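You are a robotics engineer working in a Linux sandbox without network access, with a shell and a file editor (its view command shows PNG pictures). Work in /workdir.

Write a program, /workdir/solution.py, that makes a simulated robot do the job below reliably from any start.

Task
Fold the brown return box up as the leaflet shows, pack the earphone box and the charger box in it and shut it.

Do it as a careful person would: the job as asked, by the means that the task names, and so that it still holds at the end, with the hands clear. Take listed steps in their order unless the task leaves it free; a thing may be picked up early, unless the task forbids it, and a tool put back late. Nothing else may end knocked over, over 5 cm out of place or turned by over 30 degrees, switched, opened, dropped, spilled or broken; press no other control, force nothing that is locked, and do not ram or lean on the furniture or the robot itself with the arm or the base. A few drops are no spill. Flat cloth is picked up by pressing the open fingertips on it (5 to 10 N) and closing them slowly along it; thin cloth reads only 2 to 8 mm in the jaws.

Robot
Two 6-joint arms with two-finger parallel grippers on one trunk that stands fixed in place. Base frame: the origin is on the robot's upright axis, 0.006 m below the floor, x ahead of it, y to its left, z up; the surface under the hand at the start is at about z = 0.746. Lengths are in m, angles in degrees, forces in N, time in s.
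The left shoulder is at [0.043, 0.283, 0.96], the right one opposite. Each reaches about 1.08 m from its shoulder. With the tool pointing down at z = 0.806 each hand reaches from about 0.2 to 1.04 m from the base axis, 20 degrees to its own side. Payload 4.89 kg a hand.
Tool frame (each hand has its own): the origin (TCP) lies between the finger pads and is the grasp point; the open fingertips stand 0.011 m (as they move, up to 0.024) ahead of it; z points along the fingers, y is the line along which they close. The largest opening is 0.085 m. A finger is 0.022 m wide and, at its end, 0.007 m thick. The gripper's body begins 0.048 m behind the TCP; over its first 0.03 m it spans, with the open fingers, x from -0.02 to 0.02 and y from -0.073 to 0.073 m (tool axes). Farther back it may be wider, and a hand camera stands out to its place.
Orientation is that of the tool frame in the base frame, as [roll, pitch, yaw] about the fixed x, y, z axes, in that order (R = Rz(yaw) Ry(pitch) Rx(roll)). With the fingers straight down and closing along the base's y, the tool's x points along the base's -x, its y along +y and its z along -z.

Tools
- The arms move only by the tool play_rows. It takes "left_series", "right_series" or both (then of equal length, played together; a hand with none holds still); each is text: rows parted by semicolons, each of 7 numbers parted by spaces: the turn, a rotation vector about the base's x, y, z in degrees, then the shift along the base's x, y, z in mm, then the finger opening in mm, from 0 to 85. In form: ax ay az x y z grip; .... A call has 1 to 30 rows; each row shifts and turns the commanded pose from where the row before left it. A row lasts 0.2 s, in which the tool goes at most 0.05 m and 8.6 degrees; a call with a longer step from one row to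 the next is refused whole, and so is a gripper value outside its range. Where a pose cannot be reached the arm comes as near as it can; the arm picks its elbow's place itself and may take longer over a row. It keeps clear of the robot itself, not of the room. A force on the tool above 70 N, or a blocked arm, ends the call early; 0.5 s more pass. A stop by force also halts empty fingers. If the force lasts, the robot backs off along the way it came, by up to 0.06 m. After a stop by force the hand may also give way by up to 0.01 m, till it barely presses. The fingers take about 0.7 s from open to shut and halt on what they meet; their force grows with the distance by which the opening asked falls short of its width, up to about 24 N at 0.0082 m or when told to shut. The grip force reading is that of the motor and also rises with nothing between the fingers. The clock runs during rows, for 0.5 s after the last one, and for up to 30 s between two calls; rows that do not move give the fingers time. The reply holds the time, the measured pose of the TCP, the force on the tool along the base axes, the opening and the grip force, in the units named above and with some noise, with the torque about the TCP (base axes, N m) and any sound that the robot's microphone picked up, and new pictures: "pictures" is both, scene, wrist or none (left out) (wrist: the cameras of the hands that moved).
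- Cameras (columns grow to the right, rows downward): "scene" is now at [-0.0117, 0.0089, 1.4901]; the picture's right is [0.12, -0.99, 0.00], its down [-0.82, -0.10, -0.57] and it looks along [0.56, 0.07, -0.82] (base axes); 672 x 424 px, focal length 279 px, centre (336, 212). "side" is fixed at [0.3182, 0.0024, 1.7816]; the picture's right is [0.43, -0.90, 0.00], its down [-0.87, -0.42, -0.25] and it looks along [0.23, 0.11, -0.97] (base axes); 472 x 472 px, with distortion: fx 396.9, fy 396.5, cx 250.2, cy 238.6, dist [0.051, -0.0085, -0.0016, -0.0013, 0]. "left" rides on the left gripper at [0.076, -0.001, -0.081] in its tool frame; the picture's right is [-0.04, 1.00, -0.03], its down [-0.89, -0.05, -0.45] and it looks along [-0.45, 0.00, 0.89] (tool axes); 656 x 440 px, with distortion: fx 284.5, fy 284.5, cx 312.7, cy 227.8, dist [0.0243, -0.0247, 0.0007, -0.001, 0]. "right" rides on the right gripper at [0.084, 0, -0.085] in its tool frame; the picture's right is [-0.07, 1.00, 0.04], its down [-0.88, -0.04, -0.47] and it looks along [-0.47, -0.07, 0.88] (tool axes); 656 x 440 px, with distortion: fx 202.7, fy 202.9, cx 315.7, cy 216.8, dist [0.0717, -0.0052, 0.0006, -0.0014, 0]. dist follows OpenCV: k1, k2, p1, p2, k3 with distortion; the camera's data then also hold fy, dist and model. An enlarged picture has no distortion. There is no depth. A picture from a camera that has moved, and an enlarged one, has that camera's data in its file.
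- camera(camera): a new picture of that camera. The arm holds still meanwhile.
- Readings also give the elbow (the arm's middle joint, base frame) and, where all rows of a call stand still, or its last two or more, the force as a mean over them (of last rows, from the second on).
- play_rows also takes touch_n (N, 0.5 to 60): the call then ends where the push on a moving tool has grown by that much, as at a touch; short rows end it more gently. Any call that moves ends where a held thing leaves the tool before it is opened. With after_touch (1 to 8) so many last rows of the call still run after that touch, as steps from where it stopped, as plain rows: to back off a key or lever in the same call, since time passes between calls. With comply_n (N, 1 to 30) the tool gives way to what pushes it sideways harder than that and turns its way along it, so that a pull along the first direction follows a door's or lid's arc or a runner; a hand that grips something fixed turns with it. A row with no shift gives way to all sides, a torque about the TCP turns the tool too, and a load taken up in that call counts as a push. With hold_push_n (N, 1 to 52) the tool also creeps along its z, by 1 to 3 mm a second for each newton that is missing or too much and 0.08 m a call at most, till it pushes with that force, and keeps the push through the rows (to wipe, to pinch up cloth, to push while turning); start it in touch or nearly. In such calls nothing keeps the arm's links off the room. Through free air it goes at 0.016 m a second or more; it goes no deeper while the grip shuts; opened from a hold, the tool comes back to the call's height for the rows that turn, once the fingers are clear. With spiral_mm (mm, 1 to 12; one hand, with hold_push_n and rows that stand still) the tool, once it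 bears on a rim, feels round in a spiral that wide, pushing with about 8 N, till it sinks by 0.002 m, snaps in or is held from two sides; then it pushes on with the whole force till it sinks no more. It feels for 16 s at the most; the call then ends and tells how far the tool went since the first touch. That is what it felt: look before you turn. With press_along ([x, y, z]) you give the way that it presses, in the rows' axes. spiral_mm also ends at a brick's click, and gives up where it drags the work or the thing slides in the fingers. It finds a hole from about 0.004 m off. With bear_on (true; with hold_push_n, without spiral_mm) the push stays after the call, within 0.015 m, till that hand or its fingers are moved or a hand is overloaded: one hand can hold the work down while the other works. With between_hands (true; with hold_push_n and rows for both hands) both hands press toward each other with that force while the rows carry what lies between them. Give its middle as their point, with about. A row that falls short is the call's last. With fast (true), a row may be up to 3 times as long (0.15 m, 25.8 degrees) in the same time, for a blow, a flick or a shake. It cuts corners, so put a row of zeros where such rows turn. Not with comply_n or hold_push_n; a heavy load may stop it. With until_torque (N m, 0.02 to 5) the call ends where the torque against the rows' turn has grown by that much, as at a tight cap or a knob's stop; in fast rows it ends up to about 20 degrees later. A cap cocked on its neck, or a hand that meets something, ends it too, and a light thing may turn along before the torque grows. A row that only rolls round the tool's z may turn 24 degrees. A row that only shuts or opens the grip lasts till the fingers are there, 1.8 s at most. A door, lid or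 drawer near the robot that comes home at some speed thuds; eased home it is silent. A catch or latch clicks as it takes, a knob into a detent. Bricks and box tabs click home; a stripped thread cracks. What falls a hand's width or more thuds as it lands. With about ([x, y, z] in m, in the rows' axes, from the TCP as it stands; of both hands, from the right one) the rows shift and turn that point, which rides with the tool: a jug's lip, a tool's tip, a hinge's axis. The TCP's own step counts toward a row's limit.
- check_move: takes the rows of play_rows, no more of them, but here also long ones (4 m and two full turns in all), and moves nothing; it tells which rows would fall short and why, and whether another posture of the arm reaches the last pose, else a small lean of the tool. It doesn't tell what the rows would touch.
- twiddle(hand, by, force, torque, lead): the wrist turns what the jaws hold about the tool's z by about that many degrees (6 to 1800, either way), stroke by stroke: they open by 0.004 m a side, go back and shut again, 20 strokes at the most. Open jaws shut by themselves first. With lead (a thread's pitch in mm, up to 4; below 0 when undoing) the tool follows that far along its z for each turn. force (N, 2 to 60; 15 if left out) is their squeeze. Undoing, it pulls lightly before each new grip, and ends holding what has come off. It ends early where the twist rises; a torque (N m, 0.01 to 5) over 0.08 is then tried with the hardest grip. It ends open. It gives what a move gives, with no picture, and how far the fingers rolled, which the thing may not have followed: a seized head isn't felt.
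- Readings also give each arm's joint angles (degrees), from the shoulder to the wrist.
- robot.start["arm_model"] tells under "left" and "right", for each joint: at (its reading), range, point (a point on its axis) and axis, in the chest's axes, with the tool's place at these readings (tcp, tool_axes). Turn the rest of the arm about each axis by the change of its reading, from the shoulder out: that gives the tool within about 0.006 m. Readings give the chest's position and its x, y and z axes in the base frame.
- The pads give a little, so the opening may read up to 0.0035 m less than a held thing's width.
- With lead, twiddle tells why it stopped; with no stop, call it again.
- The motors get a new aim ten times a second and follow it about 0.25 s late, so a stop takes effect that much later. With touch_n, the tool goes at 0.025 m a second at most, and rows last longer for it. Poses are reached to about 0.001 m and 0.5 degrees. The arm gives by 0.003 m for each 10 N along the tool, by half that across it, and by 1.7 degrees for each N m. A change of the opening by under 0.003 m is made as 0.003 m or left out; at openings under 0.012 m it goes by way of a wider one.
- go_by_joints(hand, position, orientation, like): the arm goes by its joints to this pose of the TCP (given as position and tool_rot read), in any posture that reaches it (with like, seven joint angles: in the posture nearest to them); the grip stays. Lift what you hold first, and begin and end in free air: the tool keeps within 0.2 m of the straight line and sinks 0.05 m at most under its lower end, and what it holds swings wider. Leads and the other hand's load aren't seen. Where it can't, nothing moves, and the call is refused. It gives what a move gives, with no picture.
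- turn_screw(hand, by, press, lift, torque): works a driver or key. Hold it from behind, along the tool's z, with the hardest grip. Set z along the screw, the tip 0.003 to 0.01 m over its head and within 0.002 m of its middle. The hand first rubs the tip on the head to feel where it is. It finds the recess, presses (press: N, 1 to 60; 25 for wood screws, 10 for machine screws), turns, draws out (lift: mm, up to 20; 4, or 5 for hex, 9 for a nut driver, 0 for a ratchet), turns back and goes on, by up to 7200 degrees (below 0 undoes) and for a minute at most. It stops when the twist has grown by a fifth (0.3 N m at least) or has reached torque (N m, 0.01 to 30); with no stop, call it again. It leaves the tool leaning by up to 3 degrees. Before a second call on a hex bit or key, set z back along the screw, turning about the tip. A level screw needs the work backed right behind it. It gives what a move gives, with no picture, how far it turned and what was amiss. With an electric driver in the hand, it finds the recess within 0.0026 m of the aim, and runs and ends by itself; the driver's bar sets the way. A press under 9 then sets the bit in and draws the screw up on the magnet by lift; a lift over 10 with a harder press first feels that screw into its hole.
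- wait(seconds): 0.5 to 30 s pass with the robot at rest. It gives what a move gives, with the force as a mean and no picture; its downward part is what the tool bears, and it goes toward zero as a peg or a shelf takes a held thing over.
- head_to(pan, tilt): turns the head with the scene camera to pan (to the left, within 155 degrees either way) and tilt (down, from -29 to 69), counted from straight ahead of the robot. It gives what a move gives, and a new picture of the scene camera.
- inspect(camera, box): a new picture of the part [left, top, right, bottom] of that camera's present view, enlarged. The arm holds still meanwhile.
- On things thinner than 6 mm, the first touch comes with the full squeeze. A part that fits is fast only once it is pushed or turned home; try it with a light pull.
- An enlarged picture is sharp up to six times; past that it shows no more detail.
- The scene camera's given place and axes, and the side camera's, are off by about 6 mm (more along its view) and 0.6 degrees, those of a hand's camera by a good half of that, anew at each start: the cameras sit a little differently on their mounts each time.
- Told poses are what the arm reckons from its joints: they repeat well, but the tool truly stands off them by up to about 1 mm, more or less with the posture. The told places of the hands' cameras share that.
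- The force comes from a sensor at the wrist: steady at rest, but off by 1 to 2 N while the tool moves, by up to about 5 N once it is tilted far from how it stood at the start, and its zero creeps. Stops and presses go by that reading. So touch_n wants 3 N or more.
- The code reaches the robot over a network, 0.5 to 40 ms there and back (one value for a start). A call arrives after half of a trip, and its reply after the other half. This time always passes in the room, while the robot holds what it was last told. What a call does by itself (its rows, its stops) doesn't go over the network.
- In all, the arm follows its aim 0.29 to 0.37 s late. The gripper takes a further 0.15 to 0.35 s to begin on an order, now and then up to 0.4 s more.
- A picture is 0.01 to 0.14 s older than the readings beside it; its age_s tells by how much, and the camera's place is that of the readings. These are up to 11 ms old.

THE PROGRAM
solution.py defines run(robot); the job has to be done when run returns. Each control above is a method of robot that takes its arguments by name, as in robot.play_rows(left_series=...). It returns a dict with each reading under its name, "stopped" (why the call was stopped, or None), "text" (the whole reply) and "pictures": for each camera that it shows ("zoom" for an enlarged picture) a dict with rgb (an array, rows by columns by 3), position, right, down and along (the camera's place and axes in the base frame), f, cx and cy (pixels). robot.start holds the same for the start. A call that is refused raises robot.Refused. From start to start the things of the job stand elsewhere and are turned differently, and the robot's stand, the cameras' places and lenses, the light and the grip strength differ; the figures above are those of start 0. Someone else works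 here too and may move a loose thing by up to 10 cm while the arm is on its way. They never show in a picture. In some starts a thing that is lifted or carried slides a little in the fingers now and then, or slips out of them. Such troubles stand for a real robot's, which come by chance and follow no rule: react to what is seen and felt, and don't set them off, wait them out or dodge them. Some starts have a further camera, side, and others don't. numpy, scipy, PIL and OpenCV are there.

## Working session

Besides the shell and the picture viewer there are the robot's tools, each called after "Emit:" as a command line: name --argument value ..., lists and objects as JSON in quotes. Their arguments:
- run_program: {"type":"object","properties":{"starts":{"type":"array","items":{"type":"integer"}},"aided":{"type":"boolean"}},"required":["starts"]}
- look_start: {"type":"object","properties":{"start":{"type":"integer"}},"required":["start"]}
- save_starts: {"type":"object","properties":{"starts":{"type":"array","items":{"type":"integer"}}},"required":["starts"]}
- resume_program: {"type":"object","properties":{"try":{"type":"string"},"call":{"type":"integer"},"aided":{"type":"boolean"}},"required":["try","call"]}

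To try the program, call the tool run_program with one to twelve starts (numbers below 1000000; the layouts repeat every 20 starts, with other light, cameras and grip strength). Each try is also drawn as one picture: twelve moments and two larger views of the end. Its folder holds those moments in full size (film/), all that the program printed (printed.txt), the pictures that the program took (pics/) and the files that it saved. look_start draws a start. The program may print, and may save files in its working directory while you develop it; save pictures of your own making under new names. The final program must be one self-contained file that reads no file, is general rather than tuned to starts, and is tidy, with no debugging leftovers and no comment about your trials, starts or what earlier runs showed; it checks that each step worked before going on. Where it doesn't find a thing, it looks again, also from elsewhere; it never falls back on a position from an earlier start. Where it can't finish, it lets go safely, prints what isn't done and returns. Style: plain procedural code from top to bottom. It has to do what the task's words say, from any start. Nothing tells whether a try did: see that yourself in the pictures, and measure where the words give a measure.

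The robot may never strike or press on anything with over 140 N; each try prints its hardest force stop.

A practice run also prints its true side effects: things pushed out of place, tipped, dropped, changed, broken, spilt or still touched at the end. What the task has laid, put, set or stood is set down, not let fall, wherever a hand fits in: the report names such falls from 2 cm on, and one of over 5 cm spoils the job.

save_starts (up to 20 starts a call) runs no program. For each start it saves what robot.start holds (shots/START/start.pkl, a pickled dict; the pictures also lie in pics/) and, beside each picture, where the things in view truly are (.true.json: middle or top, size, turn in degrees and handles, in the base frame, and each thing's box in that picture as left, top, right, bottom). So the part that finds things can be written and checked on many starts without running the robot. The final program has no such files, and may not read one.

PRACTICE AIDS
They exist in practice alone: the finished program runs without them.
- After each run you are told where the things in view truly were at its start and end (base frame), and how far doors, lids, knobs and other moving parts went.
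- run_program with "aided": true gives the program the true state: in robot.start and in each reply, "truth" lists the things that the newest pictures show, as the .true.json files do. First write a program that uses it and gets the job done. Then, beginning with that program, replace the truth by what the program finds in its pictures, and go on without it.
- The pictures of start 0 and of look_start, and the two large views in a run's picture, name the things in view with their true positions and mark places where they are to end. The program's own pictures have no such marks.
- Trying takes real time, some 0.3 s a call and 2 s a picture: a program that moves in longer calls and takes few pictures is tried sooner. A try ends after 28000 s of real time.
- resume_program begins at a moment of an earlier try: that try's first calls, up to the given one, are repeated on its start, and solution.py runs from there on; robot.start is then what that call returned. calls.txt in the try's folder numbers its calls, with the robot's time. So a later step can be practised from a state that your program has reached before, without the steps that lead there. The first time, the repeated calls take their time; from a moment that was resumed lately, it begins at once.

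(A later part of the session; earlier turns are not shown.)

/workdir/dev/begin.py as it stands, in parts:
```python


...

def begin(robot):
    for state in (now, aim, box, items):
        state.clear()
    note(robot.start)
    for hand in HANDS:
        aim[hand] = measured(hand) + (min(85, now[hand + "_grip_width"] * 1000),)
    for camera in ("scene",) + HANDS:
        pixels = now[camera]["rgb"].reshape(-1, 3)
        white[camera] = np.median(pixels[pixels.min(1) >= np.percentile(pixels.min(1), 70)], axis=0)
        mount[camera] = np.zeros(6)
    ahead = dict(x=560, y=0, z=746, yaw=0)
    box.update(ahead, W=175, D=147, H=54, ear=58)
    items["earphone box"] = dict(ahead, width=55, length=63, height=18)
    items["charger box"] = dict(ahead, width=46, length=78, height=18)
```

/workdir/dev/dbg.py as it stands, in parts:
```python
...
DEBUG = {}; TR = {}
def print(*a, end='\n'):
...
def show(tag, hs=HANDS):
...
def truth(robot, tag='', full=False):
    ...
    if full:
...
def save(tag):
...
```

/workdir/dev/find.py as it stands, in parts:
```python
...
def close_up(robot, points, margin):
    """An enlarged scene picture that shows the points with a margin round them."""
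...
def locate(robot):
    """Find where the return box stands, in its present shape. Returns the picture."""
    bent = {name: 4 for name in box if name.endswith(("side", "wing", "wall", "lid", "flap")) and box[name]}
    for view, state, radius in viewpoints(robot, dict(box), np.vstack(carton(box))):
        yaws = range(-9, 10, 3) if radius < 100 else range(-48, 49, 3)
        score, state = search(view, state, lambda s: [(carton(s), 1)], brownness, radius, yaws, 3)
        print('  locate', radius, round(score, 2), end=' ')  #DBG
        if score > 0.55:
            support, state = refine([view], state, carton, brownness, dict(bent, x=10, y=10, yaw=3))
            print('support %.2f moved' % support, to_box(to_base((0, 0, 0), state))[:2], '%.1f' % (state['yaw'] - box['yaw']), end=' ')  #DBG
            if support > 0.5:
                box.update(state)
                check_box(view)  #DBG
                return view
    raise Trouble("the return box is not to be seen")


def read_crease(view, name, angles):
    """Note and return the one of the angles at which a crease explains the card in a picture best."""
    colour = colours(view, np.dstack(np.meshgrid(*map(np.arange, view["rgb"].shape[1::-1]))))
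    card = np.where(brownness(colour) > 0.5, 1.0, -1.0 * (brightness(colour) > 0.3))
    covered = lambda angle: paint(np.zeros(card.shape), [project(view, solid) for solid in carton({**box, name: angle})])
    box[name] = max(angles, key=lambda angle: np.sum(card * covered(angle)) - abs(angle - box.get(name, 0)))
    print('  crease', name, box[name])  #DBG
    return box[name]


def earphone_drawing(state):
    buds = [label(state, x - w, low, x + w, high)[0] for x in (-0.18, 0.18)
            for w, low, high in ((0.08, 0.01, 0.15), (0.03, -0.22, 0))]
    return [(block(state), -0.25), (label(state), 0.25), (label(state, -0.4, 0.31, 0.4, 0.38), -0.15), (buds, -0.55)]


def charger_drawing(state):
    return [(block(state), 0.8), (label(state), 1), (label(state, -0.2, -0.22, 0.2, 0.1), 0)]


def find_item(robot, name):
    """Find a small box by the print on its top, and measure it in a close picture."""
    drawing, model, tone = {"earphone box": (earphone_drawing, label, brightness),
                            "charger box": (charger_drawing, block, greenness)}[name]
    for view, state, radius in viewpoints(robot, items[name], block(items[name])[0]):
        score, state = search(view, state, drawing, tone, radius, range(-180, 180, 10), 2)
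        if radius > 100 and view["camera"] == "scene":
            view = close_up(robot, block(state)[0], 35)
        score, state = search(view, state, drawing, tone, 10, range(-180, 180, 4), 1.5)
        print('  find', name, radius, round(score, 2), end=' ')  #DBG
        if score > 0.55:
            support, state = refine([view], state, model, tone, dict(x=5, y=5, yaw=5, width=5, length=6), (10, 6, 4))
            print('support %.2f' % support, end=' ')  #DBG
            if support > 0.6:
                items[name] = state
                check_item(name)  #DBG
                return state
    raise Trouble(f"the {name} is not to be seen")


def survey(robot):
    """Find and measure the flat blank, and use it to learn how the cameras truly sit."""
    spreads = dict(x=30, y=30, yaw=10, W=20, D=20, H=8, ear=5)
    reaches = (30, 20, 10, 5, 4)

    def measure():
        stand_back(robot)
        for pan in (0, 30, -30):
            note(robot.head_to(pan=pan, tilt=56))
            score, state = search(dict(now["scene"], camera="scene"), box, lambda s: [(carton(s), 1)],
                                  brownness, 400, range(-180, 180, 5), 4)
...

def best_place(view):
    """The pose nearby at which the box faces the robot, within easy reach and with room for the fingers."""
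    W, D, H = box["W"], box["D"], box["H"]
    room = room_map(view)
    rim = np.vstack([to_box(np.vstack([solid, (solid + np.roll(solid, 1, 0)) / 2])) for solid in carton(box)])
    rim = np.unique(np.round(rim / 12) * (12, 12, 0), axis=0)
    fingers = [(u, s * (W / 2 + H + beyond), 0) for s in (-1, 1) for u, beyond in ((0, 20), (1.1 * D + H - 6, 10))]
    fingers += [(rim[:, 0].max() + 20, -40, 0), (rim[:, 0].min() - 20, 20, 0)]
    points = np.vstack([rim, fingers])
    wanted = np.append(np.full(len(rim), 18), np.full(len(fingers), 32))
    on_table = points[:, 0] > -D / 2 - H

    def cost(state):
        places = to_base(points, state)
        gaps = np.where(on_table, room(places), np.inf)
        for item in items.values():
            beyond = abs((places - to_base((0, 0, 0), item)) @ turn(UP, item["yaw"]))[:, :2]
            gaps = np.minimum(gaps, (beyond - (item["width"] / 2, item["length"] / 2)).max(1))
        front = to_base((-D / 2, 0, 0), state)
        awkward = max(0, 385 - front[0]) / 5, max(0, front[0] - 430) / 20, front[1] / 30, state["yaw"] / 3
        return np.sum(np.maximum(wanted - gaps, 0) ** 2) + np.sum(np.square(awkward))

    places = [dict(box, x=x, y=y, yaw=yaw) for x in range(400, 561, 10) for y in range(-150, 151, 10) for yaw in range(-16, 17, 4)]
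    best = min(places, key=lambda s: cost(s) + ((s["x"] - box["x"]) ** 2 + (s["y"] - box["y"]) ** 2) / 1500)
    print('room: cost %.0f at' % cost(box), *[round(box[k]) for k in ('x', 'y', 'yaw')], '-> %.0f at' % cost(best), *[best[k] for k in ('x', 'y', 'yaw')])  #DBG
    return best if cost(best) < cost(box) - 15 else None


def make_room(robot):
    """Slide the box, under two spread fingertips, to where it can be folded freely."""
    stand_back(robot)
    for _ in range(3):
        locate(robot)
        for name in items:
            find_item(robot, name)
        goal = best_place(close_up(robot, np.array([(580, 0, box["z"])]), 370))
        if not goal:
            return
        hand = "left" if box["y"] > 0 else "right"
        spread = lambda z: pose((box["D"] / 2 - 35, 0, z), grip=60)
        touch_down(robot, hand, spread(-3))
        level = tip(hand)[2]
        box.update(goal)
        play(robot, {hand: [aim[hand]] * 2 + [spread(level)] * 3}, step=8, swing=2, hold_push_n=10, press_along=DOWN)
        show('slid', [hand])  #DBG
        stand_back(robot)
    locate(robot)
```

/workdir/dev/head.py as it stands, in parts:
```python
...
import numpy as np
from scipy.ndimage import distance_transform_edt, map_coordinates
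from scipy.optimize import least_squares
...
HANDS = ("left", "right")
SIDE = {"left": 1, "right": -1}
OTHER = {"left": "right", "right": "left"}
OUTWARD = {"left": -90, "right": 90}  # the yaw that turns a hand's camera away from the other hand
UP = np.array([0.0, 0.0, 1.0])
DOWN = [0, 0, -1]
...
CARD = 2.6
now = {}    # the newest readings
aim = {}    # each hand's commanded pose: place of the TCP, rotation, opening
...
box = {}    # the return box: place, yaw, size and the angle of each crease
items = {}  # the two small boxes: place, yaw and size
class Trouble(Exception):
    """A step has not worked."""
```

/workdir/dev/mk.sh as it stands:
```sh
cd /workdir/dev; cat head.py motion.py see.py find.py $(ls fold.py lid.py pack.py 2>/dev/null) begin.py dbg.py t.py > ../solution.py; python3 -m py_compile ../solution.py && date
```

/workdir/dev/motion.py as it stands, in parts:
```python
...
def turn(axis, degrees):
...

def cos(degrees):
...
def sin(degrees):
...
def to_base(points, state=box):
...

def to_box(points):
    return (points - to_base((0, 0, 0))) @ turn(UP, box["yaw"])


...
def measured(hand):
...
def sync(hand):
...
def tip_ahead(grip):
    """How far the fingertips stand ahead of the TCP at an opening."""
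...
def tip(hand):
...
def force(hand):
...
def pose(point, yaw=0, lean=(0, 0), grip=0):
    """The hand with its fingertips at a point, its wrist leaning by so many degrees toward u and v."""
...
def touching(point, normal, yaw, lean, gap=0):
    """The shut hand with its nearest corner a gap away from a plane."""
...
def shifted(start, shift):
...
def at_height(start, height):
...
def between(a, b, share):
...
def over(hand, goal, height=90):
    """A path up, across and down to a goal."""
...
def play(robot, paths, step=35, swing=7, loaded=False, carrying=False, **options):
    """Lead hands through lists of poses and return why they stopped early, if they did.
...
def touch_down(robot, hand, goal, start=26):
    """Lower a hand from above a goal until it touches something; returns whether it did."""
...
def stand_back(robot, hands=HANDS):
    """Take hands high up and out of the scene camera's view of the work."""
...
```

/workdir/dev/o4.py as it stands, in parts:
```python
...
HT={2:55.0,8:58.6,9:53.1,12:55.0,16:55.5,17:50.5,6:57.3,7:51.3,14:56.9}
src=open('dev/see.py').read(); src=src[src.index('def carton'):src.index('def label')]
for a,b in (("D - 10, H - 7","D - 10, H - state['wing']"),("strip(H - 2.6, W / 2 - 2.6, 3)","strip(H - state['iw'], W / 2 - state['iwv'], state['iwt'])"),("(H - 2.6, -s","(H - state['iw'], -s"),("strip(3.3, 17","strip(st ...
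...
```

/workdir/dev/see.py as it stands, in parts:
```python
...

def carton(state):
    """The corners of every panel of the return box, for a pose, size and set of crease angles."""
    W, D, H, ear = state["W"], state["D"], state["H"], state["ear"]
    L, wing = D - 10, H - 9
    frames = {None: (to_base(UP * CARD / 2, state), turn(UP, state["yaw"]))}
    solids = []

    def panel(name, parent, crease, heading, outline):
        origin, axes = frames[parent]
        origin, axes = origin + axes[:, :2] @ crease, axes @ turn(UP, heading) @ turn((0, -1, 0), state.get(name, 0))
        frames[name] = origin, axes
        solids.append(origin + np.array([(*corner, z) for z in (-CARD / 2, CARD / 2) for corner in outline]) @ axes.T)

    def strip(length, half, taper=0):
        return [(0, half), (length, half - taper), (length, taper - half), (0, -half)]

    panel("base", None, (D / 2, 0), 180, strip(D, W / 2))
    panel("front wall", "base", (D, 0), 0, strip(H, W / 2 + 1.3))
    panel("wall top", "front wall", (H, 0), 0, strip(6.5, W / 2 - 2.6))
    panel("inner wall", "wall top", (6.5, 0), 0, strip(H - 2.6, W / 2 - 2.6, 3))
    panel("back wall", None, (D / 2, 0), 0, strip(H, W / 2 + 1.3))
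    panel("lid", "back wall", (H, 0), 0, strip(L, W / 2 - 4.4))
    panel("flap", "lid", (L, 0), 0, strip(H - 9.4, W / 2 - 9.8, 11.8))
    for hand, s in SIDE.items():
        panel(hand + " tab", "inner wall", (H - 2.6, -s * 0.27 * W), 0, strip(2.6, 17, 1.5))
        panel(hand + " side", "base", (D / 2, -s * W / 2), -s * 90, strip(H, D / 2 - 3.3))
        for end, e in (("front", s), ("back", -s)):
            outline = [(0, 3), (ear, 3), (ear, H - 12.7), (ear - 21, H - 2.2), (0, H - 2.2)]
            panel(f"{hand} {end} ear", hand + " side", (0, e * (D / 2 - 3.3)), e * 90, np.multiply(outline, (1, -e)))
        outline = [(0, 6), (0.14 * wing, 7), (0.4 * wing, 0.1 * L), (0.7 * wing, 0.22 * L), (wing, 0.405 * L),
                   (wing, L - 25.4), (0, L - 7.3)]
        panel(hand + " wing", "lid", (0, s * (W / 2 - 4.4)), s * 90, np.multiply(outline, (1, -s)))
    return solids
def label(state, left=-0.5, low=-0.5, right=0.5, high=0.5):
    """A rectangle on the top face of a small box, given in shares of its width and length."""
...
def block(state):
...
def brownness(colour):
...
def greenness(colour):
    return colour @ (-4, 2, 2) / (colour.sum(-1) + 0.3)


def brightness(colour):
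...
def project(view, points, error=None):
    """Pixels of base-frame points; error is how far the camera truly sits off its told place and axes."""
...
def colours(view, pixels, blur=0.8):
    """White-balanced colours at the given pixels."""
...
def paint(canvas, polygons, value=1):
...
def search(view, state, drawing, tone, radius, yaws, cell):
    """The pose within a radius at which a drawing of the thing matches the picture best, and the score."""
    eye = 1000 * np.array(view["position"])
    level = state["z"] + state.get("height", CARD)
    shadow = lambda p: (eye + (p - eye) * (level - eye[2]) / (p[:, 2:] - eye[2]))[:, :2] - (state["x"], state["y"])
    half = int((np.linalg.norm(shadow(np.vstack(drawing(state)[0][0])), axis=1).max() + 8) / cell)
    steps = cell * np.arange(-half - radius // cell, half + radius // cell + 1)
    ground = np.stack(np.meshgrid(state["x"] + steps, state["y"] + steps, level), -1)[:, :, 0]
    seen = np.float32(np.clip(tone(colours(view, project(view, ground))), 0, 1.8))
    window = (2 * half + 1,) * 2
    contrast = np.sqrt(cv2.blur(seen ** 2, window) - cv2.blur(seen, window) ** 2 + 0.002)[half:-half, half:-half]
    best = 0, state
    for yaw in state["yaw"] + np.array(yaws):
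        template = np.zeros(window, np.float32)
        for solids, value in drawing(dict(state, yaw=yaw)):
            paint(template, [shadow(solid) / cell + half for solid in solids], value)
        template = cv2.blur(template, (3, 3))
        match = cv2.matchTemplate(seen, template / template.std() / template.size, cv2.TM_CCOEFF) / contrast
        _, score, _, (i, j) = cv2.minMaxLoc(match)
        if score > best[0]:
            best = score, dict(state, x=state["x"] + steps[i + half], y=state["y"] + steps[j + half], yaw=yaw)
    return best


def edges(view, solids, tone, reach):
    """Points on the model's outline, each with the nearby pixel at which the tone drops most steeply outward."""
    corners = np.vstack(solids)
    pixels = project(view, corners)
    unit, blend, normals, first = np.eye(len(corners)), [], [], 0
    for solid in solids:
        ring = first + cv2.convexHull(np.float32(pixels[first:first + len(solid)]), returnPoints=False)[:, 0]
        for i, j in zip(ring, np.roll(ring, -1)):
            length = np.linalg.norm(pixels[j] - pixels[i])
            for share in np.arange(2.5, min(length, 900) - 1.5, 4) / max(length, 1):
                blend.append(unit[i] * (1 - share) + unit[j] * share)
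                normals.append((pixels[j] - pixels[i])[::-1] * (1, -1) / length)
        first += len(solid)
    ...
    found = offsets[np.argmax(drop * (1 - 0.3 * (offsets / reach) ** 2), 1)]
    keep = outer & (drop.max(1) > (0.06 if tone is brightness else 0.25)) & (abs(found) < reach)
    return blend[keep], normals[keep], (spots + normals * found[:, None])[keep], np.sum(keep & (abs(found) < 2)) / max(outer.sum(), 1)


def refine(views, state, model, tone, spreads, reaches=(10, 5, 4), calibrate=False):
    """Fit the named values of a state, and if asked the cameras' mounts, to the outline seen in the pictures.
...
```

```bash
cd /workdir && python3 - <<'E'
def sub(f,*pairs):
    s=open(f).read()
    for a,b in pairs:
        assert a in s,(f,a); s=s.replace(a,b)
    open(f,'w').write(s)
sub('dev/see.py',('''    W, D, H, ear = state["W"], state["D"], state["H"], state["ear"]
    L, wing = D - 10, H - 9
''','''    W, D, H, L = state["W"], state["D"], state["H"], state["D"] - 10
    ear, inner, wing, flap = (span(name, state) for name in ("ear", "inner wall", "wing", "flap"))
'''),("strip(H - 2.6,","strip(inner,"),("(H - 2.6, -s","(inner, -s"),("strip(H - 9.4,","strip(flap,"),
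('''def carton(state):''','''def span(name, state=box):
    """How far a free panel reaches from its crease."""
    return state["H"] + state[name + " over H"]


def carton(state):'''),("colour @ (-4, 2, 2) / (colour.sum(-1) + 0.3)","colour @ (-1, 0.5, 0.5)"),("(0.06 if tone is brightness else 0.25)","(0.25 if tone is brownness else 0.05)"),("+ 0.002)[half","+ 0.001)[half"))
sub('dev/begin.py',("box.update(ahead, W=175, D=147, H=54, ear=58)",'''box.update(ahead, W=175, D=147, H=54)
    box.update({"ear over H": 7, "inner wall over H": -2.6, "wing over H": -9, "flap over H": -9.4})'''))
s=open('dev/find.py').read()
a=s[s.index("def read_crease"):s.index("def earphone_drawing")]
b='''def read_shape(view, shapes):
    """Note the one of the sets of crease angles that explains the card in a picture best."""
    colour = colours(view, np.dstack(np.meshgrid(*map(np.arange, view["rgb"].shape[1::-1]))))
    card = np.where(brownness(colour) > 0.5, 1.0, -1.0 * (brightness(colour) > 0.3))

    def score(shape):
        covered = paint(np.zeros(card.shape), [project(view, solid) for solid in carton({**box, **shape})])
        return np.sum(card * covered) - 3 * sum(abs(shape[name] - box.get(name, 0)) for name in shape)

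    box.update(max(shapes, key=score))
    print('  shape', {k: box[k] for k in shapes[0]}, np.int32(np.array([score(s) for s in shapes]) - score({k: box[k] for k in shapes[0]}))[:12])  #DBG


def read_crease(view, name, angles=range(0, 101, 10)):
    read_shape(view, [{name: angle} for angle in (box.get(name, 0), *angles)])
    return box[name]


'''
sub('dev/find.py',(a,b),('''("side", "wing", "wall", "lid", "flap")''','''("base", "side", "ear", "wall", "lid", "wing", "flap")'''),
('''    drawing, model, tone = {"earphone box": (earphone_drawing, label, brightness),
                            "charger box": (charger_drawing, block, greenness)}[name]
''','''    drawing, tone = (earphone_drawing, brightness) if name == "earphone box" else (charger_drawing, greenness)
'''),("state, model, tone, dict(x=5","state, label, tone, dict(x=5"),("(block(state), 0.8)","(block(state), 0.5)"),
('''def survey(robot):''','''def crease_line(views, axis, near):
    """Where, along u or v, the dark line of a crease of the flat blank lies."""
    offsets = near + np.arange(-14, 14, 0.1)
    across, along = np.meshgrid(offsets, np.arange(-20, 21))
    points = to_base(np.dstack([*((along, across) if axis else (across, along)), np.full(along.shape, CARD)]))
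    light = np.mean([brightness(colours(view, project(view, points))) for view in views], (0, 1))
    return offsets[80:-80][np.argmin((gaussian_filter1d(light, 25) - gaussian_filter1d(light, 60))[80:-80])]


def survey(robot):'''),
('''dict(x=30, y=30, yaw=10, W=20, D=20, H=8, ear=5)''','''{"x": 30, "y": 30, "yaw": 10, "W": 20, "D": 20, "H": 8, "ear over H": 5}'''),
('''    box.update(state)
    print('survey''','''    box.update(state)
    W, D, H = box["W"], box["D"], box["H"]
    front, back, lid = (crease_line(views, 0, u) for u in (-D / 2, D / 2, D / 2 + H))
    right, left = (crease_line(views, 1, v) for v in (-W / 2, W / 2))
    x, y, z = to_base(((front + back) / 2, (right + left) / 2, 0))
    box.update(x=x, y=y, W=left - right, D=back - front, H=(H + lid - back) / 2)
    box.update(refine(views, box, carton, brownness, {name: 3 for name in box if name.endswith("over H")})[1])
    for item in items.values():
        item["z"] = z
    print('survey'''),
(s[s.index("def make_room"):],'''def make_room(robot):
    """Take the box by a standing side and slide it to where it can be folded freely."""
    stand_back(robot)
    locate(robot)
    for _ in range(2):
        for name in items:
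            find_item(robot, name)
        hand = max(HANDS, key=lambda h: box.get(h + " side", 0))
        goal = box.get(hand + " side", 0) > 70 and best_place(close_up(robot, np.array([(580, 0, box["z"])]), 370))
        if not goal:
            return
        jaws = lambda grip: pose((10, SIDE[hand] * (box["W"] / 2 + 0.5), 18), grip=grip)
        play(robot, {hand: over(hand, jaws(40), 100) + [jaws(0)] * 6})
        box.update(goal)
        play(robot, {hand: [jaws(0)]}, step=8, swing=2, loaded=True, carrying=True)
        show('slid', [hand])  #DBG
        play(robot, {hand: [aim[hand][:2] + (36,)] * 5})
        stand_back(robot)
        locate(robot)
'''),
('''        gaps = np.where(on_table, room(places), np.inf)
        for item in items.values():
            beyond = abs((places - to_base((0, 0, 0), item)) @ turn(UP, item["yaw"]))[:, :2]
            gaps = np.minimum(gaps, (beyond - (item["width"] / 2, item["length"] / 2)).max(1))
''','''        gaps = np.minimum(np.where(on_table, room(places), np.inf), gap_to_items(places))
'''),
('''def best_place(view):''','''def gap_to_items(points):
    return np.min([(abs(to_box(points, item)[..., :2]) - (item["width"] / 2, item["length"] / 2)).max(-1)
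                   for item in items.values()], axis=0)


def best_place(view):'''))
sub('dev/motion.py',('''def to_box(points):
    return (points - to_base((0, 0, 0))) @ turn(UP, box["yaw"])''','''def to_box(points, state=box):
    return (points - to_base((0, 0, 0), state)) @ turn(UP, state["yaw"])'''))
sub('dev/head.py',("distance_transform_edt, map","distance_transform_edt, gaussian_filter1d, map"))
sub('dev/find.py',('''                box.update(state)
                check_box''','''                box.update(state)
                now["hands then"] = {hand: measured(hand)[0] for hand in HANDS}
                check_box'''))
open('dev/sub.py','w').write('''def sub(f,*pairs):
    f='/workdir/dev/'+f; s=open(f).read()
    for a,b in pairs:
        assert a in s,(f,a); s=s.replace(a,b)
    open(f,'w').write(s)
''')
E
cat > dev/fold.py <<'E'


# ---------------------------------------------------------------- folding the tray

def press(robot, hand, point, lean, push):
    """Pin the box with shut fingertips; the push stays until that hand is moved again."""
    if not touch_down(robot, hand, pose(point - 3 * UP, OUTWARD[hand], lean), 36) or tip(hand)[2] > point[2] + 13:
        raise Trouble("the box is not under the fingertips")
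    back = (aim[hand][0] - (0.07 * push, 0, 0),) + aim[hand][1:]  # a pressing arm bends forward
    play(robot, {hand: [aim[hand]] + [back] * 5}, step=0.7, hold_push_n=push, bear_on=True, press_along=DOWN)


def hold(robot, hand, u, v):
    """Pin the box at a place, with the other hand out of the way, and see where it has come to lie."""
    stand_back(robot, [OTHER[hand]])
    press(robot, hand, (u, v, 0), (0, 26 * SIDE[hand]), 30)
    view = locate(robot)
    if force(hand)[2] < 15 or np.linalg.norm(tip(hand)[:2] - (u, v)) > 10:
        raise Trouble("the box has moved away")
    return view


def follow(holder):
    """The pinned box goes along with the fingertips that pin it."""
    shift = measured(holder)[0] - now["hands then"][holder]
    now["hands then"][holder] += shift
    box.update(x=box["x"] + shift[0], y=box["y"] + shift[1])


def beside(hand, hinge, out, reach, z, lean=(0, 0)):
    """The shut hand, flat side first, at a reach out from a crease."""
    return pose((*np.add(hinge, np.multiply(out, reach)), z), OUTWARD[hand] if out[0] else 0, lean)


def lift_edge(robot, hand, hinge, out, length, squeeze=13, angle=64):
    """Raise a flat panel: bear on its cut edge toward the crease and lead it up round an arc."""
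    place = lambda radius, z: beside(hand, hinge, out, radius + 6, z)
    on_table = touch_down(robot, hand, place(length + 7, -4), 30)
    floor = tip(hand)[2] - 0.9 if on_table else -0.3
    if floor > 1:
        raise Trouble("something lies in the fingers' way")
    radius = length - 1
    for _ in range(6):
        play(robot, {hand: [place(radius, floor)] * 3}, step=3, loaded=True)
        missing = squeeze - force(hand)[:2] @ out
        if missing < 1.5:
            break
        radius -= min(3, missing / 3.2)
    show('squeeze %.1f floor %.1f' % (radius - length, floor), [hand])  #DBG
    play(robot, {hand: [place(radius * cos(a), floor + radius * sin(a)) for a in np.linspace(0, angle, 24)]}, loaded=True)
    show('arc', [hand])  #DBG
    raised = np.linalg.norm(force(hand)) > 4
    play(robot, {hand: [place(radius * cos(angle), length + 12)]}, step=5, loaded=True)
    follow(OTHER[hand])
    if not raised:
        raise Trouble("the edge has slipped off the fingertip")


def crease(robot, hand, hinge, out, length, angle, lean=20):
    """Get behind a raised panel and bend it far over, since it springs back by about half."""
    place = lambda reach, z: beside(hand, hinge, out, reach, z, np.multiply(out, lean))
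    radius = length - 12

    def behind(a):
        off = CARD / 2 + 6 * abs(sin(a + lean))
        return place(radius * cos(a) + off * sin(a), CARD / 2 + radius * sin(a) - off * cos(a))

    play(robot, {hand: over(hand, place(length + 18, 9), max(tip(hand)[2], length + 12))}, step=25)
    play(robot, {hand: [behind(a) for a in np.linspace(30, angle, 16)] + [behind(angle)] * 6}, step=8)
    play(robot, {hand: [behind(a) for a in np.linspace(angle, 60, 10)] + [place(length + 10, length + 10)]}, step=10, loaded=True)


def fold_panel(robot, hand, name, hinge, out, length, angle, rest, lean=20):
    """Fold one free panel up while the other hand pins the box, and see that it stays near its rest angle."""
    try:
        if box.get(name, 0) < 20:
            lift_edge(robot, hand, hinge, out, length)
        crease(robot, hand, hinge, out, length, angle, lean)
        box.update(rest)
    finally:
        stand_back(robot)
        read_crease(locate(robot), name)
    if box[name] < rest[name] - 22:
        raise Trouble(f"the {name} does not stay up")


def fold_sides(robot):
    W, H = box["W"], box["H"]
    room = lambda hand, u: min(35, gap_to_items(to_base((u, SIDE[hand] * (W / 2 + H + 20), 0)))) - abs(u) / 20
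    while any(box.get(hand + " side", 0) < 66 for hand in HANDS):
        make_room(robot)
        spots = [(hand, u) for hand in HANDS if box.get(hand + " side", 0) < 66 for u in range(-45, 46, 15)]
        hand, u = max(spots, key=lambda spot: room(*spot))
        s = SIDE[hand]
        hold(robot, OTHER[hand], u, -s * (W / 2 - 60))
        rest = {hand + " side": 88, hand + " front ear": -38, hand + " back ear": -38}
        fold_panel(robot, hand, hand + " side", (u, s * W / 2), (0, s), H, 169, rest)


def sweep_ear(robot, hand, end):
    s = SIDE[hand]
    hinge = np.array([end * (box["D"] / 2 - 3.3), s * (box["W"] / 2 + 2)])

    def behind(a, z=27, clear=0):
        off = CARD / 2 + 11 * abs(cos(a)) + 6 * abs(sin(a)) + clear
        spot = hinge + 42 * np.array([end * cos(a), -s * sin(a)]) + off * np.array([end * sin(a), s * cos(a)])
        return pose((*spot, z), OUTWARD[hand], (0, 12 * s))

    play(robot, {hand: over(hand, behind(-70, clear=4), 85)})
    play(robot, {hand: [behind(a) for a in range(-70, 161, 10)] + [behind(160)] * 6}, step=10)
    play(robot, {hand: [behind(145), behind(130), behind(115), behind(115, z=85)]}, step=10)


def fold_ears(robot):
    W, H = box["W"], box["H"]
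    for hand, s in SIDE.items():
        ears = {f"{hand} back ear": 1, f"{hand} front ear": -1}
        if all(box[name] > 65 for name in ears) and box[hand + " side"] > 78:
            continue
        hold(robot, OTHER[hand], 0, -s * (W / 2 - 60))
        for name, end in ears.items():
            if box[name] <= 65:
                sweep_ear(robot, hand, end)
                box[name] = 85
        nudge = lambda v: pose((0, s * (W / 2 + v), H - 12), 0, (0, 20 * s))
        play(robot, {hand: over(hand, nudge(32), 85)})
        play(robot, {hand: [nudge(7), nudge(7), nudge(22)]}, step=5)
        stand_back(robot)
        view = locate(robot)
        if min([read_crease(view, name, (-40, 0, 40)) for name in ears]) <= 65:
            raise Trouble(f"an ear of the {hand} side still stands out")


def at_front(hand, depth, z, lean, grip=0):
    """The hand with its inner fingertip at a depth behind the front crease, leaning toward the robot."""
    middle = (depth - grip / 2 * cos(lean) - box["D"] / 2, 30 * SIDE[hand], z - grip / 2 * sin(lean))
    return pose(middle, OUTWARD[hand], (-lean, 0), grip)


def bend_front(robot, hand):
    """Stand the front wall up by its raised inner wall and break both creases of the wall top."""
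    H = box["H"]

    def swing(radius, first, last):
        return [at_front(hand, -radius * cos(a) - 7, max(9, radius * sin(a)), 30) for a in np.linspace(first, last, 14)]

    play(robot, {hand: over(hand, at_front(hand, -2 * H - 20, 9, 25), max(tip(hand)[2], H + 12))}, step=25)
    play(robot, {hand: swing(H + 32, 8, 75) + swing(H + 32, 75, 25)[::2] + swing(H + 30, 25, 92)}, step=12)
    down = [(12, H + 28, 30), (23, H + 15, 22), (27, H + 2, 15), (27, H - 10, 8), (26, H - 21, 0)]
    play(robot, {hand: [at_front(hand, *point) for point in down for _ in range(3)]}, step=5, swing=4, loaded=True)
    show('bent'); truth(robot)  #DBG
    away = [(26, H + 2, 10), (25, H + 20, 20), (0, H + 40, 30), (-60, H + 45, 40)]
    play(robot, {hand: [at_front(hand, *point) for point in away]}, step=12, loaded=True)
    truth(robot, 'released')  #DBG


def roll_front(robot, hand):
    """With one open finger stand the front wall up, and with the other roll the inner wall down inside it."""
    H = box["H"]

    def straddle(depth, z):
        return at_front(hand, depth + 85 * cos(46), z + 85 * sin(46), 46, 85)

    def jaws(a):
        radius = np.interp(a, (140, 155), (H - 15, H - 6))
        depth = 4.5 + radius * sin(a) - CARD / 2 * cos(a)
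        z = H + 4.5 + radius * cos(a) + CARD / 2 * sin(a)
        lean = np.interp(a, (50, 65, 90, 130, 160), (48, 43, 30, 15, 0))
        return at_front(hand, depth, max(z, 14), lean, (depth + 1.5) / cos(lean))

    play(robot, {hand: over(hand, straddle(-100, 80), 110) + [straddle(-100, 80)] * 3}, step=25)
    upright = [straddle((9 - H) * cos(a) - 1, (H - 9) * sin(a)) for a in range(40, 91, 5)]
    play(robot, {hand: [straddle(-45, 22)] + upright}, step=10)
    show('upright'); truth(robot)  #DBG
    play(robot, {hand: [between(aim[hand], jaws(50), k) for k in (0.2, 0.4, 0.6, 0.8, 1, 1, 1)]}, loaded=True)
    stages = (50, 80, 100, 120, 140, 155, 175)
    for first, last in zip(stages, stages[1:]):
        play(robot, {hand: [jaws(a) for a in range(first + 5, last + 1, 5)] + [jaws(last)] * 3}, step=6, loaded=True)
    show('rolled'); truth(robot)  #DBG


def lock_front(robot, hand):
    """Guide the inner wall between the jaws while the other hand presses its tabs into their slots."""
    D, H = box["D"], box["H"]
    other = OTHER[hand]
    s = SIDE[other]
    top = lambda z: pose((8.5 - D / 2, s * (box["W"] / 2 - 40), z), OUTWARD[other], (0, 26 * s))
    gap = lambda grip: at_front(hand, 3.2 + grip / 2, 14, 0, grip)
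    clicks = now["clicks"]
    play(robot, {hand: [gap(0)] * 4}, loaded=True)
    play(robot, {other: over(other, top(H + 20), H + 40)})
    play(robot, {other: [top(H)]}, step=2, touch_n=4)
    for push in (28, 34, 40):
        if now["clicks"] < clicks + 2:
            play(robot, {other: [aim[other]] * 5}, hold_push_n=push, press_along=DOWN, bear_on=True)
        for grip in (14, 10.7, 0, 14):
            if now["clicks"] < clicks + 2:
                play(robot, {hand: [gap(grip)] * 4}, loaded=True)
                print('  lock', push, grip)  #DBG
    if now["clicks"] > clicks:
        play(robot, {hand: [gap(22)] * 2}, loaded=True)
        play(robot, {other: [aim[other]] * 6}, hold_push_n=38, press_along=DOWN, loaded=True)
        play(robot, {hand: [gap(30)] * 3 + [shifted(gap(30), UP * (H + 20))], other: [top(H + 40)]})
    else:
        play(robot, {other: [top(H + 50)]})
        play(robot, {hand: [gap(85)] * 4 + [at_front(hand, 40, H + 35, 30, 85), at_front(hand, -40, H + 80, 46, 85)]}, step=10)


def fold_front(robot):
    D, H = box["D"], box["H"]
    shape = lambda *angles: dict(zip(("front wall", "wall top", "inner wall"), angles))
    make_room(robot)
    hold(robot, "right", D / 2 - 22, 18)
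    try:
        if box.get("inner wall", 0) < 15:
            lift_edge(robot, "left", (-D / 2 - H - 6.5, 0), (-1, 0), span("inner wall"), 14, 62)
        if box.get("front wall", 0) < 25:
            bend_front(robot, "left")
        follow("right")
        roll_front(robot, "left")
        lock_front(robot, "left")
        box.update(shape(90, 90, 90))
    finally:
        stand_back(robot)
        read_shape(locate(robot), [shape(90, 90, 90), shape(50, 50, 50), shape(35, 30, 30), shape(0, 0, 30), shape(0, 0, 0)])
    if box["front wall"] < 90:
        raise Trouble("the inner wall's tabs do not hold")
E
cat > dev/lid.py <<'E'


# ---------------------------------------------------------------- folding the back wall and the lid

def hold_lid(robot, hand):
    hold(robot, hand, box["D"] / 2 + box["H"] + 75, 25 * SIDE[hand])


def on_tray(reach, height, tilt):
    """A point of the tray, at a reach from the back crease, when the tray is tipped about that crease."""
    return np.array([box["D"] / 2 - reach * cos(tilt) + height * sin(tilt), 0, CARD / 2 + reach * sin(tilt) + height * cos(tilt)])


def fold_back(robot):
    """Fold the back crease square by tipping the tray up on it, and set the tray down again."""
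    D, H = box["D"], box["H"]

    def front(tilt, gap):
        lean = np.interp(tilt, (30, 90), (25, 5))
        return pose(on_tray(D + CARD / 2 + gap, 14, tilt) - (6 * cos(lean), 0, 6 * sin(lean)), OUTWARD["right"], (-lean, 0))

    def top(tilt):
        return pose(on_tray(D - 3.2, H + CARD / 2, tilt) + (6 * min(1, tilt / 30), -30, 3), OUTWARD["right"], (0, -15))

    hold_lid(robot, "left")
    play(robot, {"right": over("right", front(0, 12)) + [front(0, 4)]})
    play(robot, {"right": [front(0, -3)] * 3}, step=2)
    play(robot, {"right": [front(tilt, -3) for tilt in range(0, 91, 3)] + [front(90, -3)] * 3}, step=12, loaded=True)
    show('tipped'); truth(robot)  #DBG
    play(robot, {"right": [front(tilt, -3) for tilt in range(90, 44, -3)] + [front(45, 25)]}, step=12, loaded=True)
    stand_back(robot, ["right"])
    box["base"] = 42
    if read_crease(locate(robot), "base") < 20:
        box["base"] = 0
        raise Trouble("the back crease has not folded")
    play(robot, {"right": over("right", top(62), 190)})
    play(robot, {"right": [top(tilt) for tilt in (*range(60, -1, -4), 0, 0, 0, 0, 3, 6, 9, 12, 16, 20)]}, step=12)
    truth(robot, 'lowered')  #DBG
    play(robot, {"left": [at_height(aim["left"], 45)]}, step=5)
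    stand_back(robot)
    box.update({"base": 0, "back wall": 5})
    locate(robot)


def fold_lid(robot):
    W, D, H = box["W"], box["D"], box["H"]
    for hand, s in SIDE.items():
        if box.get(hand + " wing", 0) < 73:
            hold_lid(robot, OTHER[hand])
            hinge = (D / 2 + H + 0.6 * (D - 10), s * (W / 2 - 4.4))
            fold_panel(robot, hand, hand + " wing", hinge, (0, s), span("wing"), 180, {hand + " wing": 95})
    hold_lid(robot, "left")
    fold_panel(robot, "right", "flap", (1.5 * D + H - 10, -40), (1, 0), span("flap"), 108, {"flap": 56}, 0)


# ---------------------------------------------------------------- shutting the lid

def on_cover(hand, angles, along, v, lean, gap=0):
    """The shut hand on the outside of the last of back wall, lid and flap whose angles are given."""
    angles = np.cumsum(angles)
    lengths = np.append([box["H"], box["D"] - 10][:len(angles) - 1], along)
    point = (box["D"] / 2 + lengths @ cos(angles), v * SIDE[hand], CARD / 2 + lengths @ sin(angles))
    normal = (sin(angles[-1]), 0, -cos(angles[-1]))
    return touching(point, normal, OUTWARD[hand], (lean[0], lean[1] * SIDE[hand]), CARD / 2 + gap)


def about_back_crease(start, angle):
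    hinge = to_base((box["D"] / 2, 0, CARD / 2))
    swing = turn(turn(UP, box["yaw"])[:, 1], -angle)
    return hinge + swing @ (start[0] - hinge), swing @ start[1], start[2]


def peg(back, lid, gap=0):
    """The right hand reaching in from its side behind the lid, near the lid's far edge."""
    lean = np.interp(back + lid, (75, 125), (50, 22))
    knuckle = (27 * cos(lean) + 6) * max(0, cos(back + lid))
    return on_cover("right", (back, lid), box["D"] - 28 - 17 * sin(min(90, back + lid)), box["W"] / 2 - 25, (0, lean), gap + knuckle)


def raise_lid(robot):
    """Lift the lid by its left wing, get the right hand behind it and sweep it up over the box."""
    W, D, H = box["W"], box["D"], box["H"]

    def wing(grip):
        rotation = pose((0, 0, 0), 0, (0, -6))[1] @ turn((0, 1, 0), 18)
        return to_base((D / 2 + H + 0.6 * (D - 10), W / 2 - 5.6, 24)) - rotation[:, 2] * tip_ahead(grip), rotation, grip

    play(robot, {"left": over("left", wing(36), 120) + [wing(0)] * 6})
    play(robot, {"left": [about_back_crease(wing(0), a) for a in range(0, 37, 4)]}, step=12)
    show('lifted', ['left']); truth(robot)  #DBG
    play(robot, {"right": over("right", shifted(peg(24, 0), (0, -60, 0)), 170) + [peg(24, 0), peg(34, 0)]})
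    free = about_back_crease(wing(30), 36)
    play(robot, {"left": [free] * 5 + [(free[0] - 45 * free[1][:, 2],) + free[1:]]})
    box["back wall"] = 35
    locate(robot)
    press(robot, "left", (7 - D / 2, 30, H), (-45, 0), 20)
    truth(robot, 'pinned')  #DBG
    play(robot, {"right": [peg(back, 0) for back in range(35, 91, 5)]}, step=15)
    show('back'); truth(robot)  #DBG
    play(robot, {"right": [peg(92, lid) for lid in range(0, 56, 5)]}, step=15)
    show('lid'); truth(robot)  #DBG


def tuck_flap(robot):
    """Bend the flap in behind the front wall with the left hand and press the lid home with the right."""
    H = box["H"]
    flap = lambda lid, bend, lean, gap=0: on_cover("left", (90, lid, bend), 26, 20, (-lean, 8), gap)
    rear = lambda z, gap: on_cover("right", (90,), z, -20, (0, 26), gap)
    sync("left")
    play(robot, {"left": [shifted(aim["left"], (-8, 0, 12)), shifted(aim["left"], (-55, 0, 18)), shifted(flap(65, 58, 15), (-45, 0, 20))]})
    play(robot, {"right": [peg(92, 60), peg(92, 65), peg(92, 65)]}, step=8)
    truth(robot, '65')  #DBG
    play(robot, {"left": [flap(65, 58, 15, 25), flap(65, 64, 15)]}, step=8)
    truth(robot, 'took')  #DBG
    play(robot, {"right": [peg(92, 65, 25), rear(H + 50, 25), rear(H - 22, 25)]})
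    truth(robot, 'alone')  #DBG
    play(robot, {"right": [rear(H - 22, 0)]}, step=5)
    truth(robot, 'stop')  #DBG
    play(robot, {"left": [flap(66, 80, 25), flap(66, 95, 32), flap(66, 112, 35)]}, step=3, swing=3, loaded=True)
    show('flap'); truth(robot)  #DBG
    play(robot, {"left": [flap(lid, 112, 35) for lid in (70, 73, 76)]}, step=3, loaded=True)
    show('in'); truth(robot)  #DBG
    play(robot, {"right": [rear(H - 22, 10), rear(H + 40, 10), peg(92, 76, 30)]})
    play(robot, {"right": [peg(92, 77)]}, step=5)
    play(robot, {"left": [flap(76, 112, 35, 10), shifted(flap(76, 112, 35, 10), (-40, 0, 30))]})
    truth(robot, 'on lid')  #DBG
    play(robot, {"right": [peg(92, 82), peg(90, 87), peg(90, 90, -1)] + [peg(90, 90, -1)] * 5}, step=3, loaded=True)
    show('down', ['right']); truth(robot)  #DBG
    play(robot, {"right": [peg(90, 90, 60)]}, step=8)


def shut_lid(robot):
    raise_lid(robot)
    tuck_flap(robot)
    stand_back(robot)
    box.update({"back wall": 90, "lid": 90, "flap": 90})
    locate(robot)
E
cat > dev/pack.py <<'E'


# ---------------------------------------------------------------- packing

def is_packed(item):
    """Whether a small box lies inside, clear of where the lid's wings and flap come down."""
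    u, v, _ = to_box(label(item)[0]).T
    return abs(v).max() < box["W"] / 2 - 10.5 and u.min() > 19 - box["D"] / 2 and u.max() < box["D"] / 2 - 14


def set_down(robot, hand, goal, grip):
    """Lower what is held until it stands; returns whether it came as low as it should."""
    play(robot, {hand: [shifted(goal, -4 * UP)]}, step=3, touch_n=3, carrying=True)
    show('down', [hand])  #DBG
    if (measured(hand)[0] - goal[0])[2] > 12:
        return False
    loose = shifted(aim[hand], UP)[:2] + (grip + 9,)
    play(robot, {hand: [loose] * 5 + [at_height(loose, box["H"] + 30)]}, step=15)
    return True


def pack(robot, name):
    """The earphone box goes in on the left, held by its ends; the charger box on the right, held by its sides."""
    W, H = box["W"], box["H"]
    spare = W - sum(item["width"] for item in items.values())
    margin = np.clip((spare - 27) / 2, 14.5, 22)
    stand_back(robot)
    locate(robot)
    item = find_item(robot, name)
    hand = "left" if to_box(to_base((0, 0, 0), item))[1] > 0 else "right"
    if name == "earphone box":
        across, turned, yaw, v = "length", 0, OUTWARD[hand], W / 2 - margin - item["width"] / 2
    else:
        across, turned, yaw, v = "width", 90, 0, spare - margin - min(20, margin + 1) + item["width"] / 2 - W / 2

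    def take(z, grip):
        u, v, floor = to_box(to_base((0, 0, 0), item))
        heading = (item["yaw"] + turned - box["yaw"] - yaw * 0.6 + 90) % 180 - 90 + yaw * 0.6
        return pose((u, v, floor + z), heading, grip=min(grip, 85))

    play(robot, {hand: over(hand, take(H + 40, 85), H + 40)})
    item = find_item(robot, name)
    inside = abs(to_box(to_base((0, 0, 0), item))[:2]).max() < W / 2
    if touch_down(robot, hand, take(6, item[across] + (8 if inside else 22)), 60 if inside else 22):
        raise Trouble(f"the fingers do not get round the {name}")
    play(robot, {hand: [take(6, item[across] + 4)] * 3})
    for grip in item[across] - np.array([2, 5.1]):
        play(robot, {hand: [take(6, grip)] * 4})
        show('grip %.1f: %.1f N' % (grip, now[hand + '_grip_force']), [hand])  #DBG
        if now[hand + "_grip_force"] > 3:
            break
    else:
        play(robot, {hand: [take(6, item[across] + 8)] * 4})
        raise Trouble(f"the {name} is not between the fingers")
    start, goal = take(6, grip), pose((4, v, CARD + 6), yaw, grip=grip)
    away = np.linalg.norm((goal[0] - start[0])[:2])
    near = between(start, goal, max(0, 1 - (W / 2 + 90) / away) * (abs(tip(hand)[0]) < box["D"] / 2 + H))
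    path = [at_height(start, 22), at_height(near, 22), at_height(near, H + 24), at_height(goal, H + 24)]
    if play(robot, {hand: path}, step=20, carrying=True):
        raise Trouble(f"the {name} has slipped out of the fingers")
    if not set_down(robot, hand, goal, grip):
        play(robot, {hand: path[::-1]}, step=20, carrying=True)
        set_down(robot, hand, start, grip)
        raise Trouble(f"the {name} does not go down into the box")
    x, y, z = to_base((4, v, CARD))
    item.update(x=x, y=y, z=z)
    stand_back(robot)
    locate(robot)
    if not is_packed(find_item(robot, name)):
        raise Trouble(f"the {name} does not lie well inside")
E
cat >> dev/begin.py <<'E'


def let_go(robot):
    """Loosen the jaws and take both hands away."""
    for hand in HANDS:
        if now[hand + "_grip_width"] > 0.001 and now[hand + "_grip_force"] > 3:
            sync(hand)
            play(robot, {hand: [aim[hand][:2] + (now[hand + "_grip_width"] * 1000 + 12,)] * 4})
    stand_back(robot)


STEPS = [("find the return box", survey),
         ("fold the sides up", fold_sides),
         ("fold the ears in", fold_ears),
         ("fold the front wall up and lock the inner wall", fold_front),
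         ("fold the back wall", fold_back),
         ("fold the lid's wings and flap", fold_lid),
         ("pack the earphone box", lambda robot: pack(robot, "earphone box")),
         ("pack the charger box", lambda robot: pack(robot, "charger box")),
         ("shut the lid", shut_lid)]


def attempt(robot, step, tries=4):
    """Try a step until it has worked; returns the last trouble if it never does."""
    for _ in range(tries):
        try:
            step(robot)
            return None
        except (Trouble, robot.Refused) as error:
            trouble = str(error)
            print('TROUBLE', trouble); truth(robot)  #DBG
            let_go(robot)
    return trouble


def run(robot):
    begin(robot)
    for i, (_, step) in enumerate(STEPS):
        if i < DEBUG.get('first', 0) or i > DEBUG.get('last', 99): continue  #DBG
        trouble = attempt(robot, step)
        truth(robot, 'END', True); save('step%d' % i)  #DBG
        if trouble:
            print(f"Stopped, because {trouble}. Not done: " + "; ".join(name for name, _ in STEPS[i:]) + ".")
            return
E
cat > dev/t.py <<'E'
E
sh dev/mk.sh
```

```text
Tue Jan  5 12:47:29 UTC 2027
```

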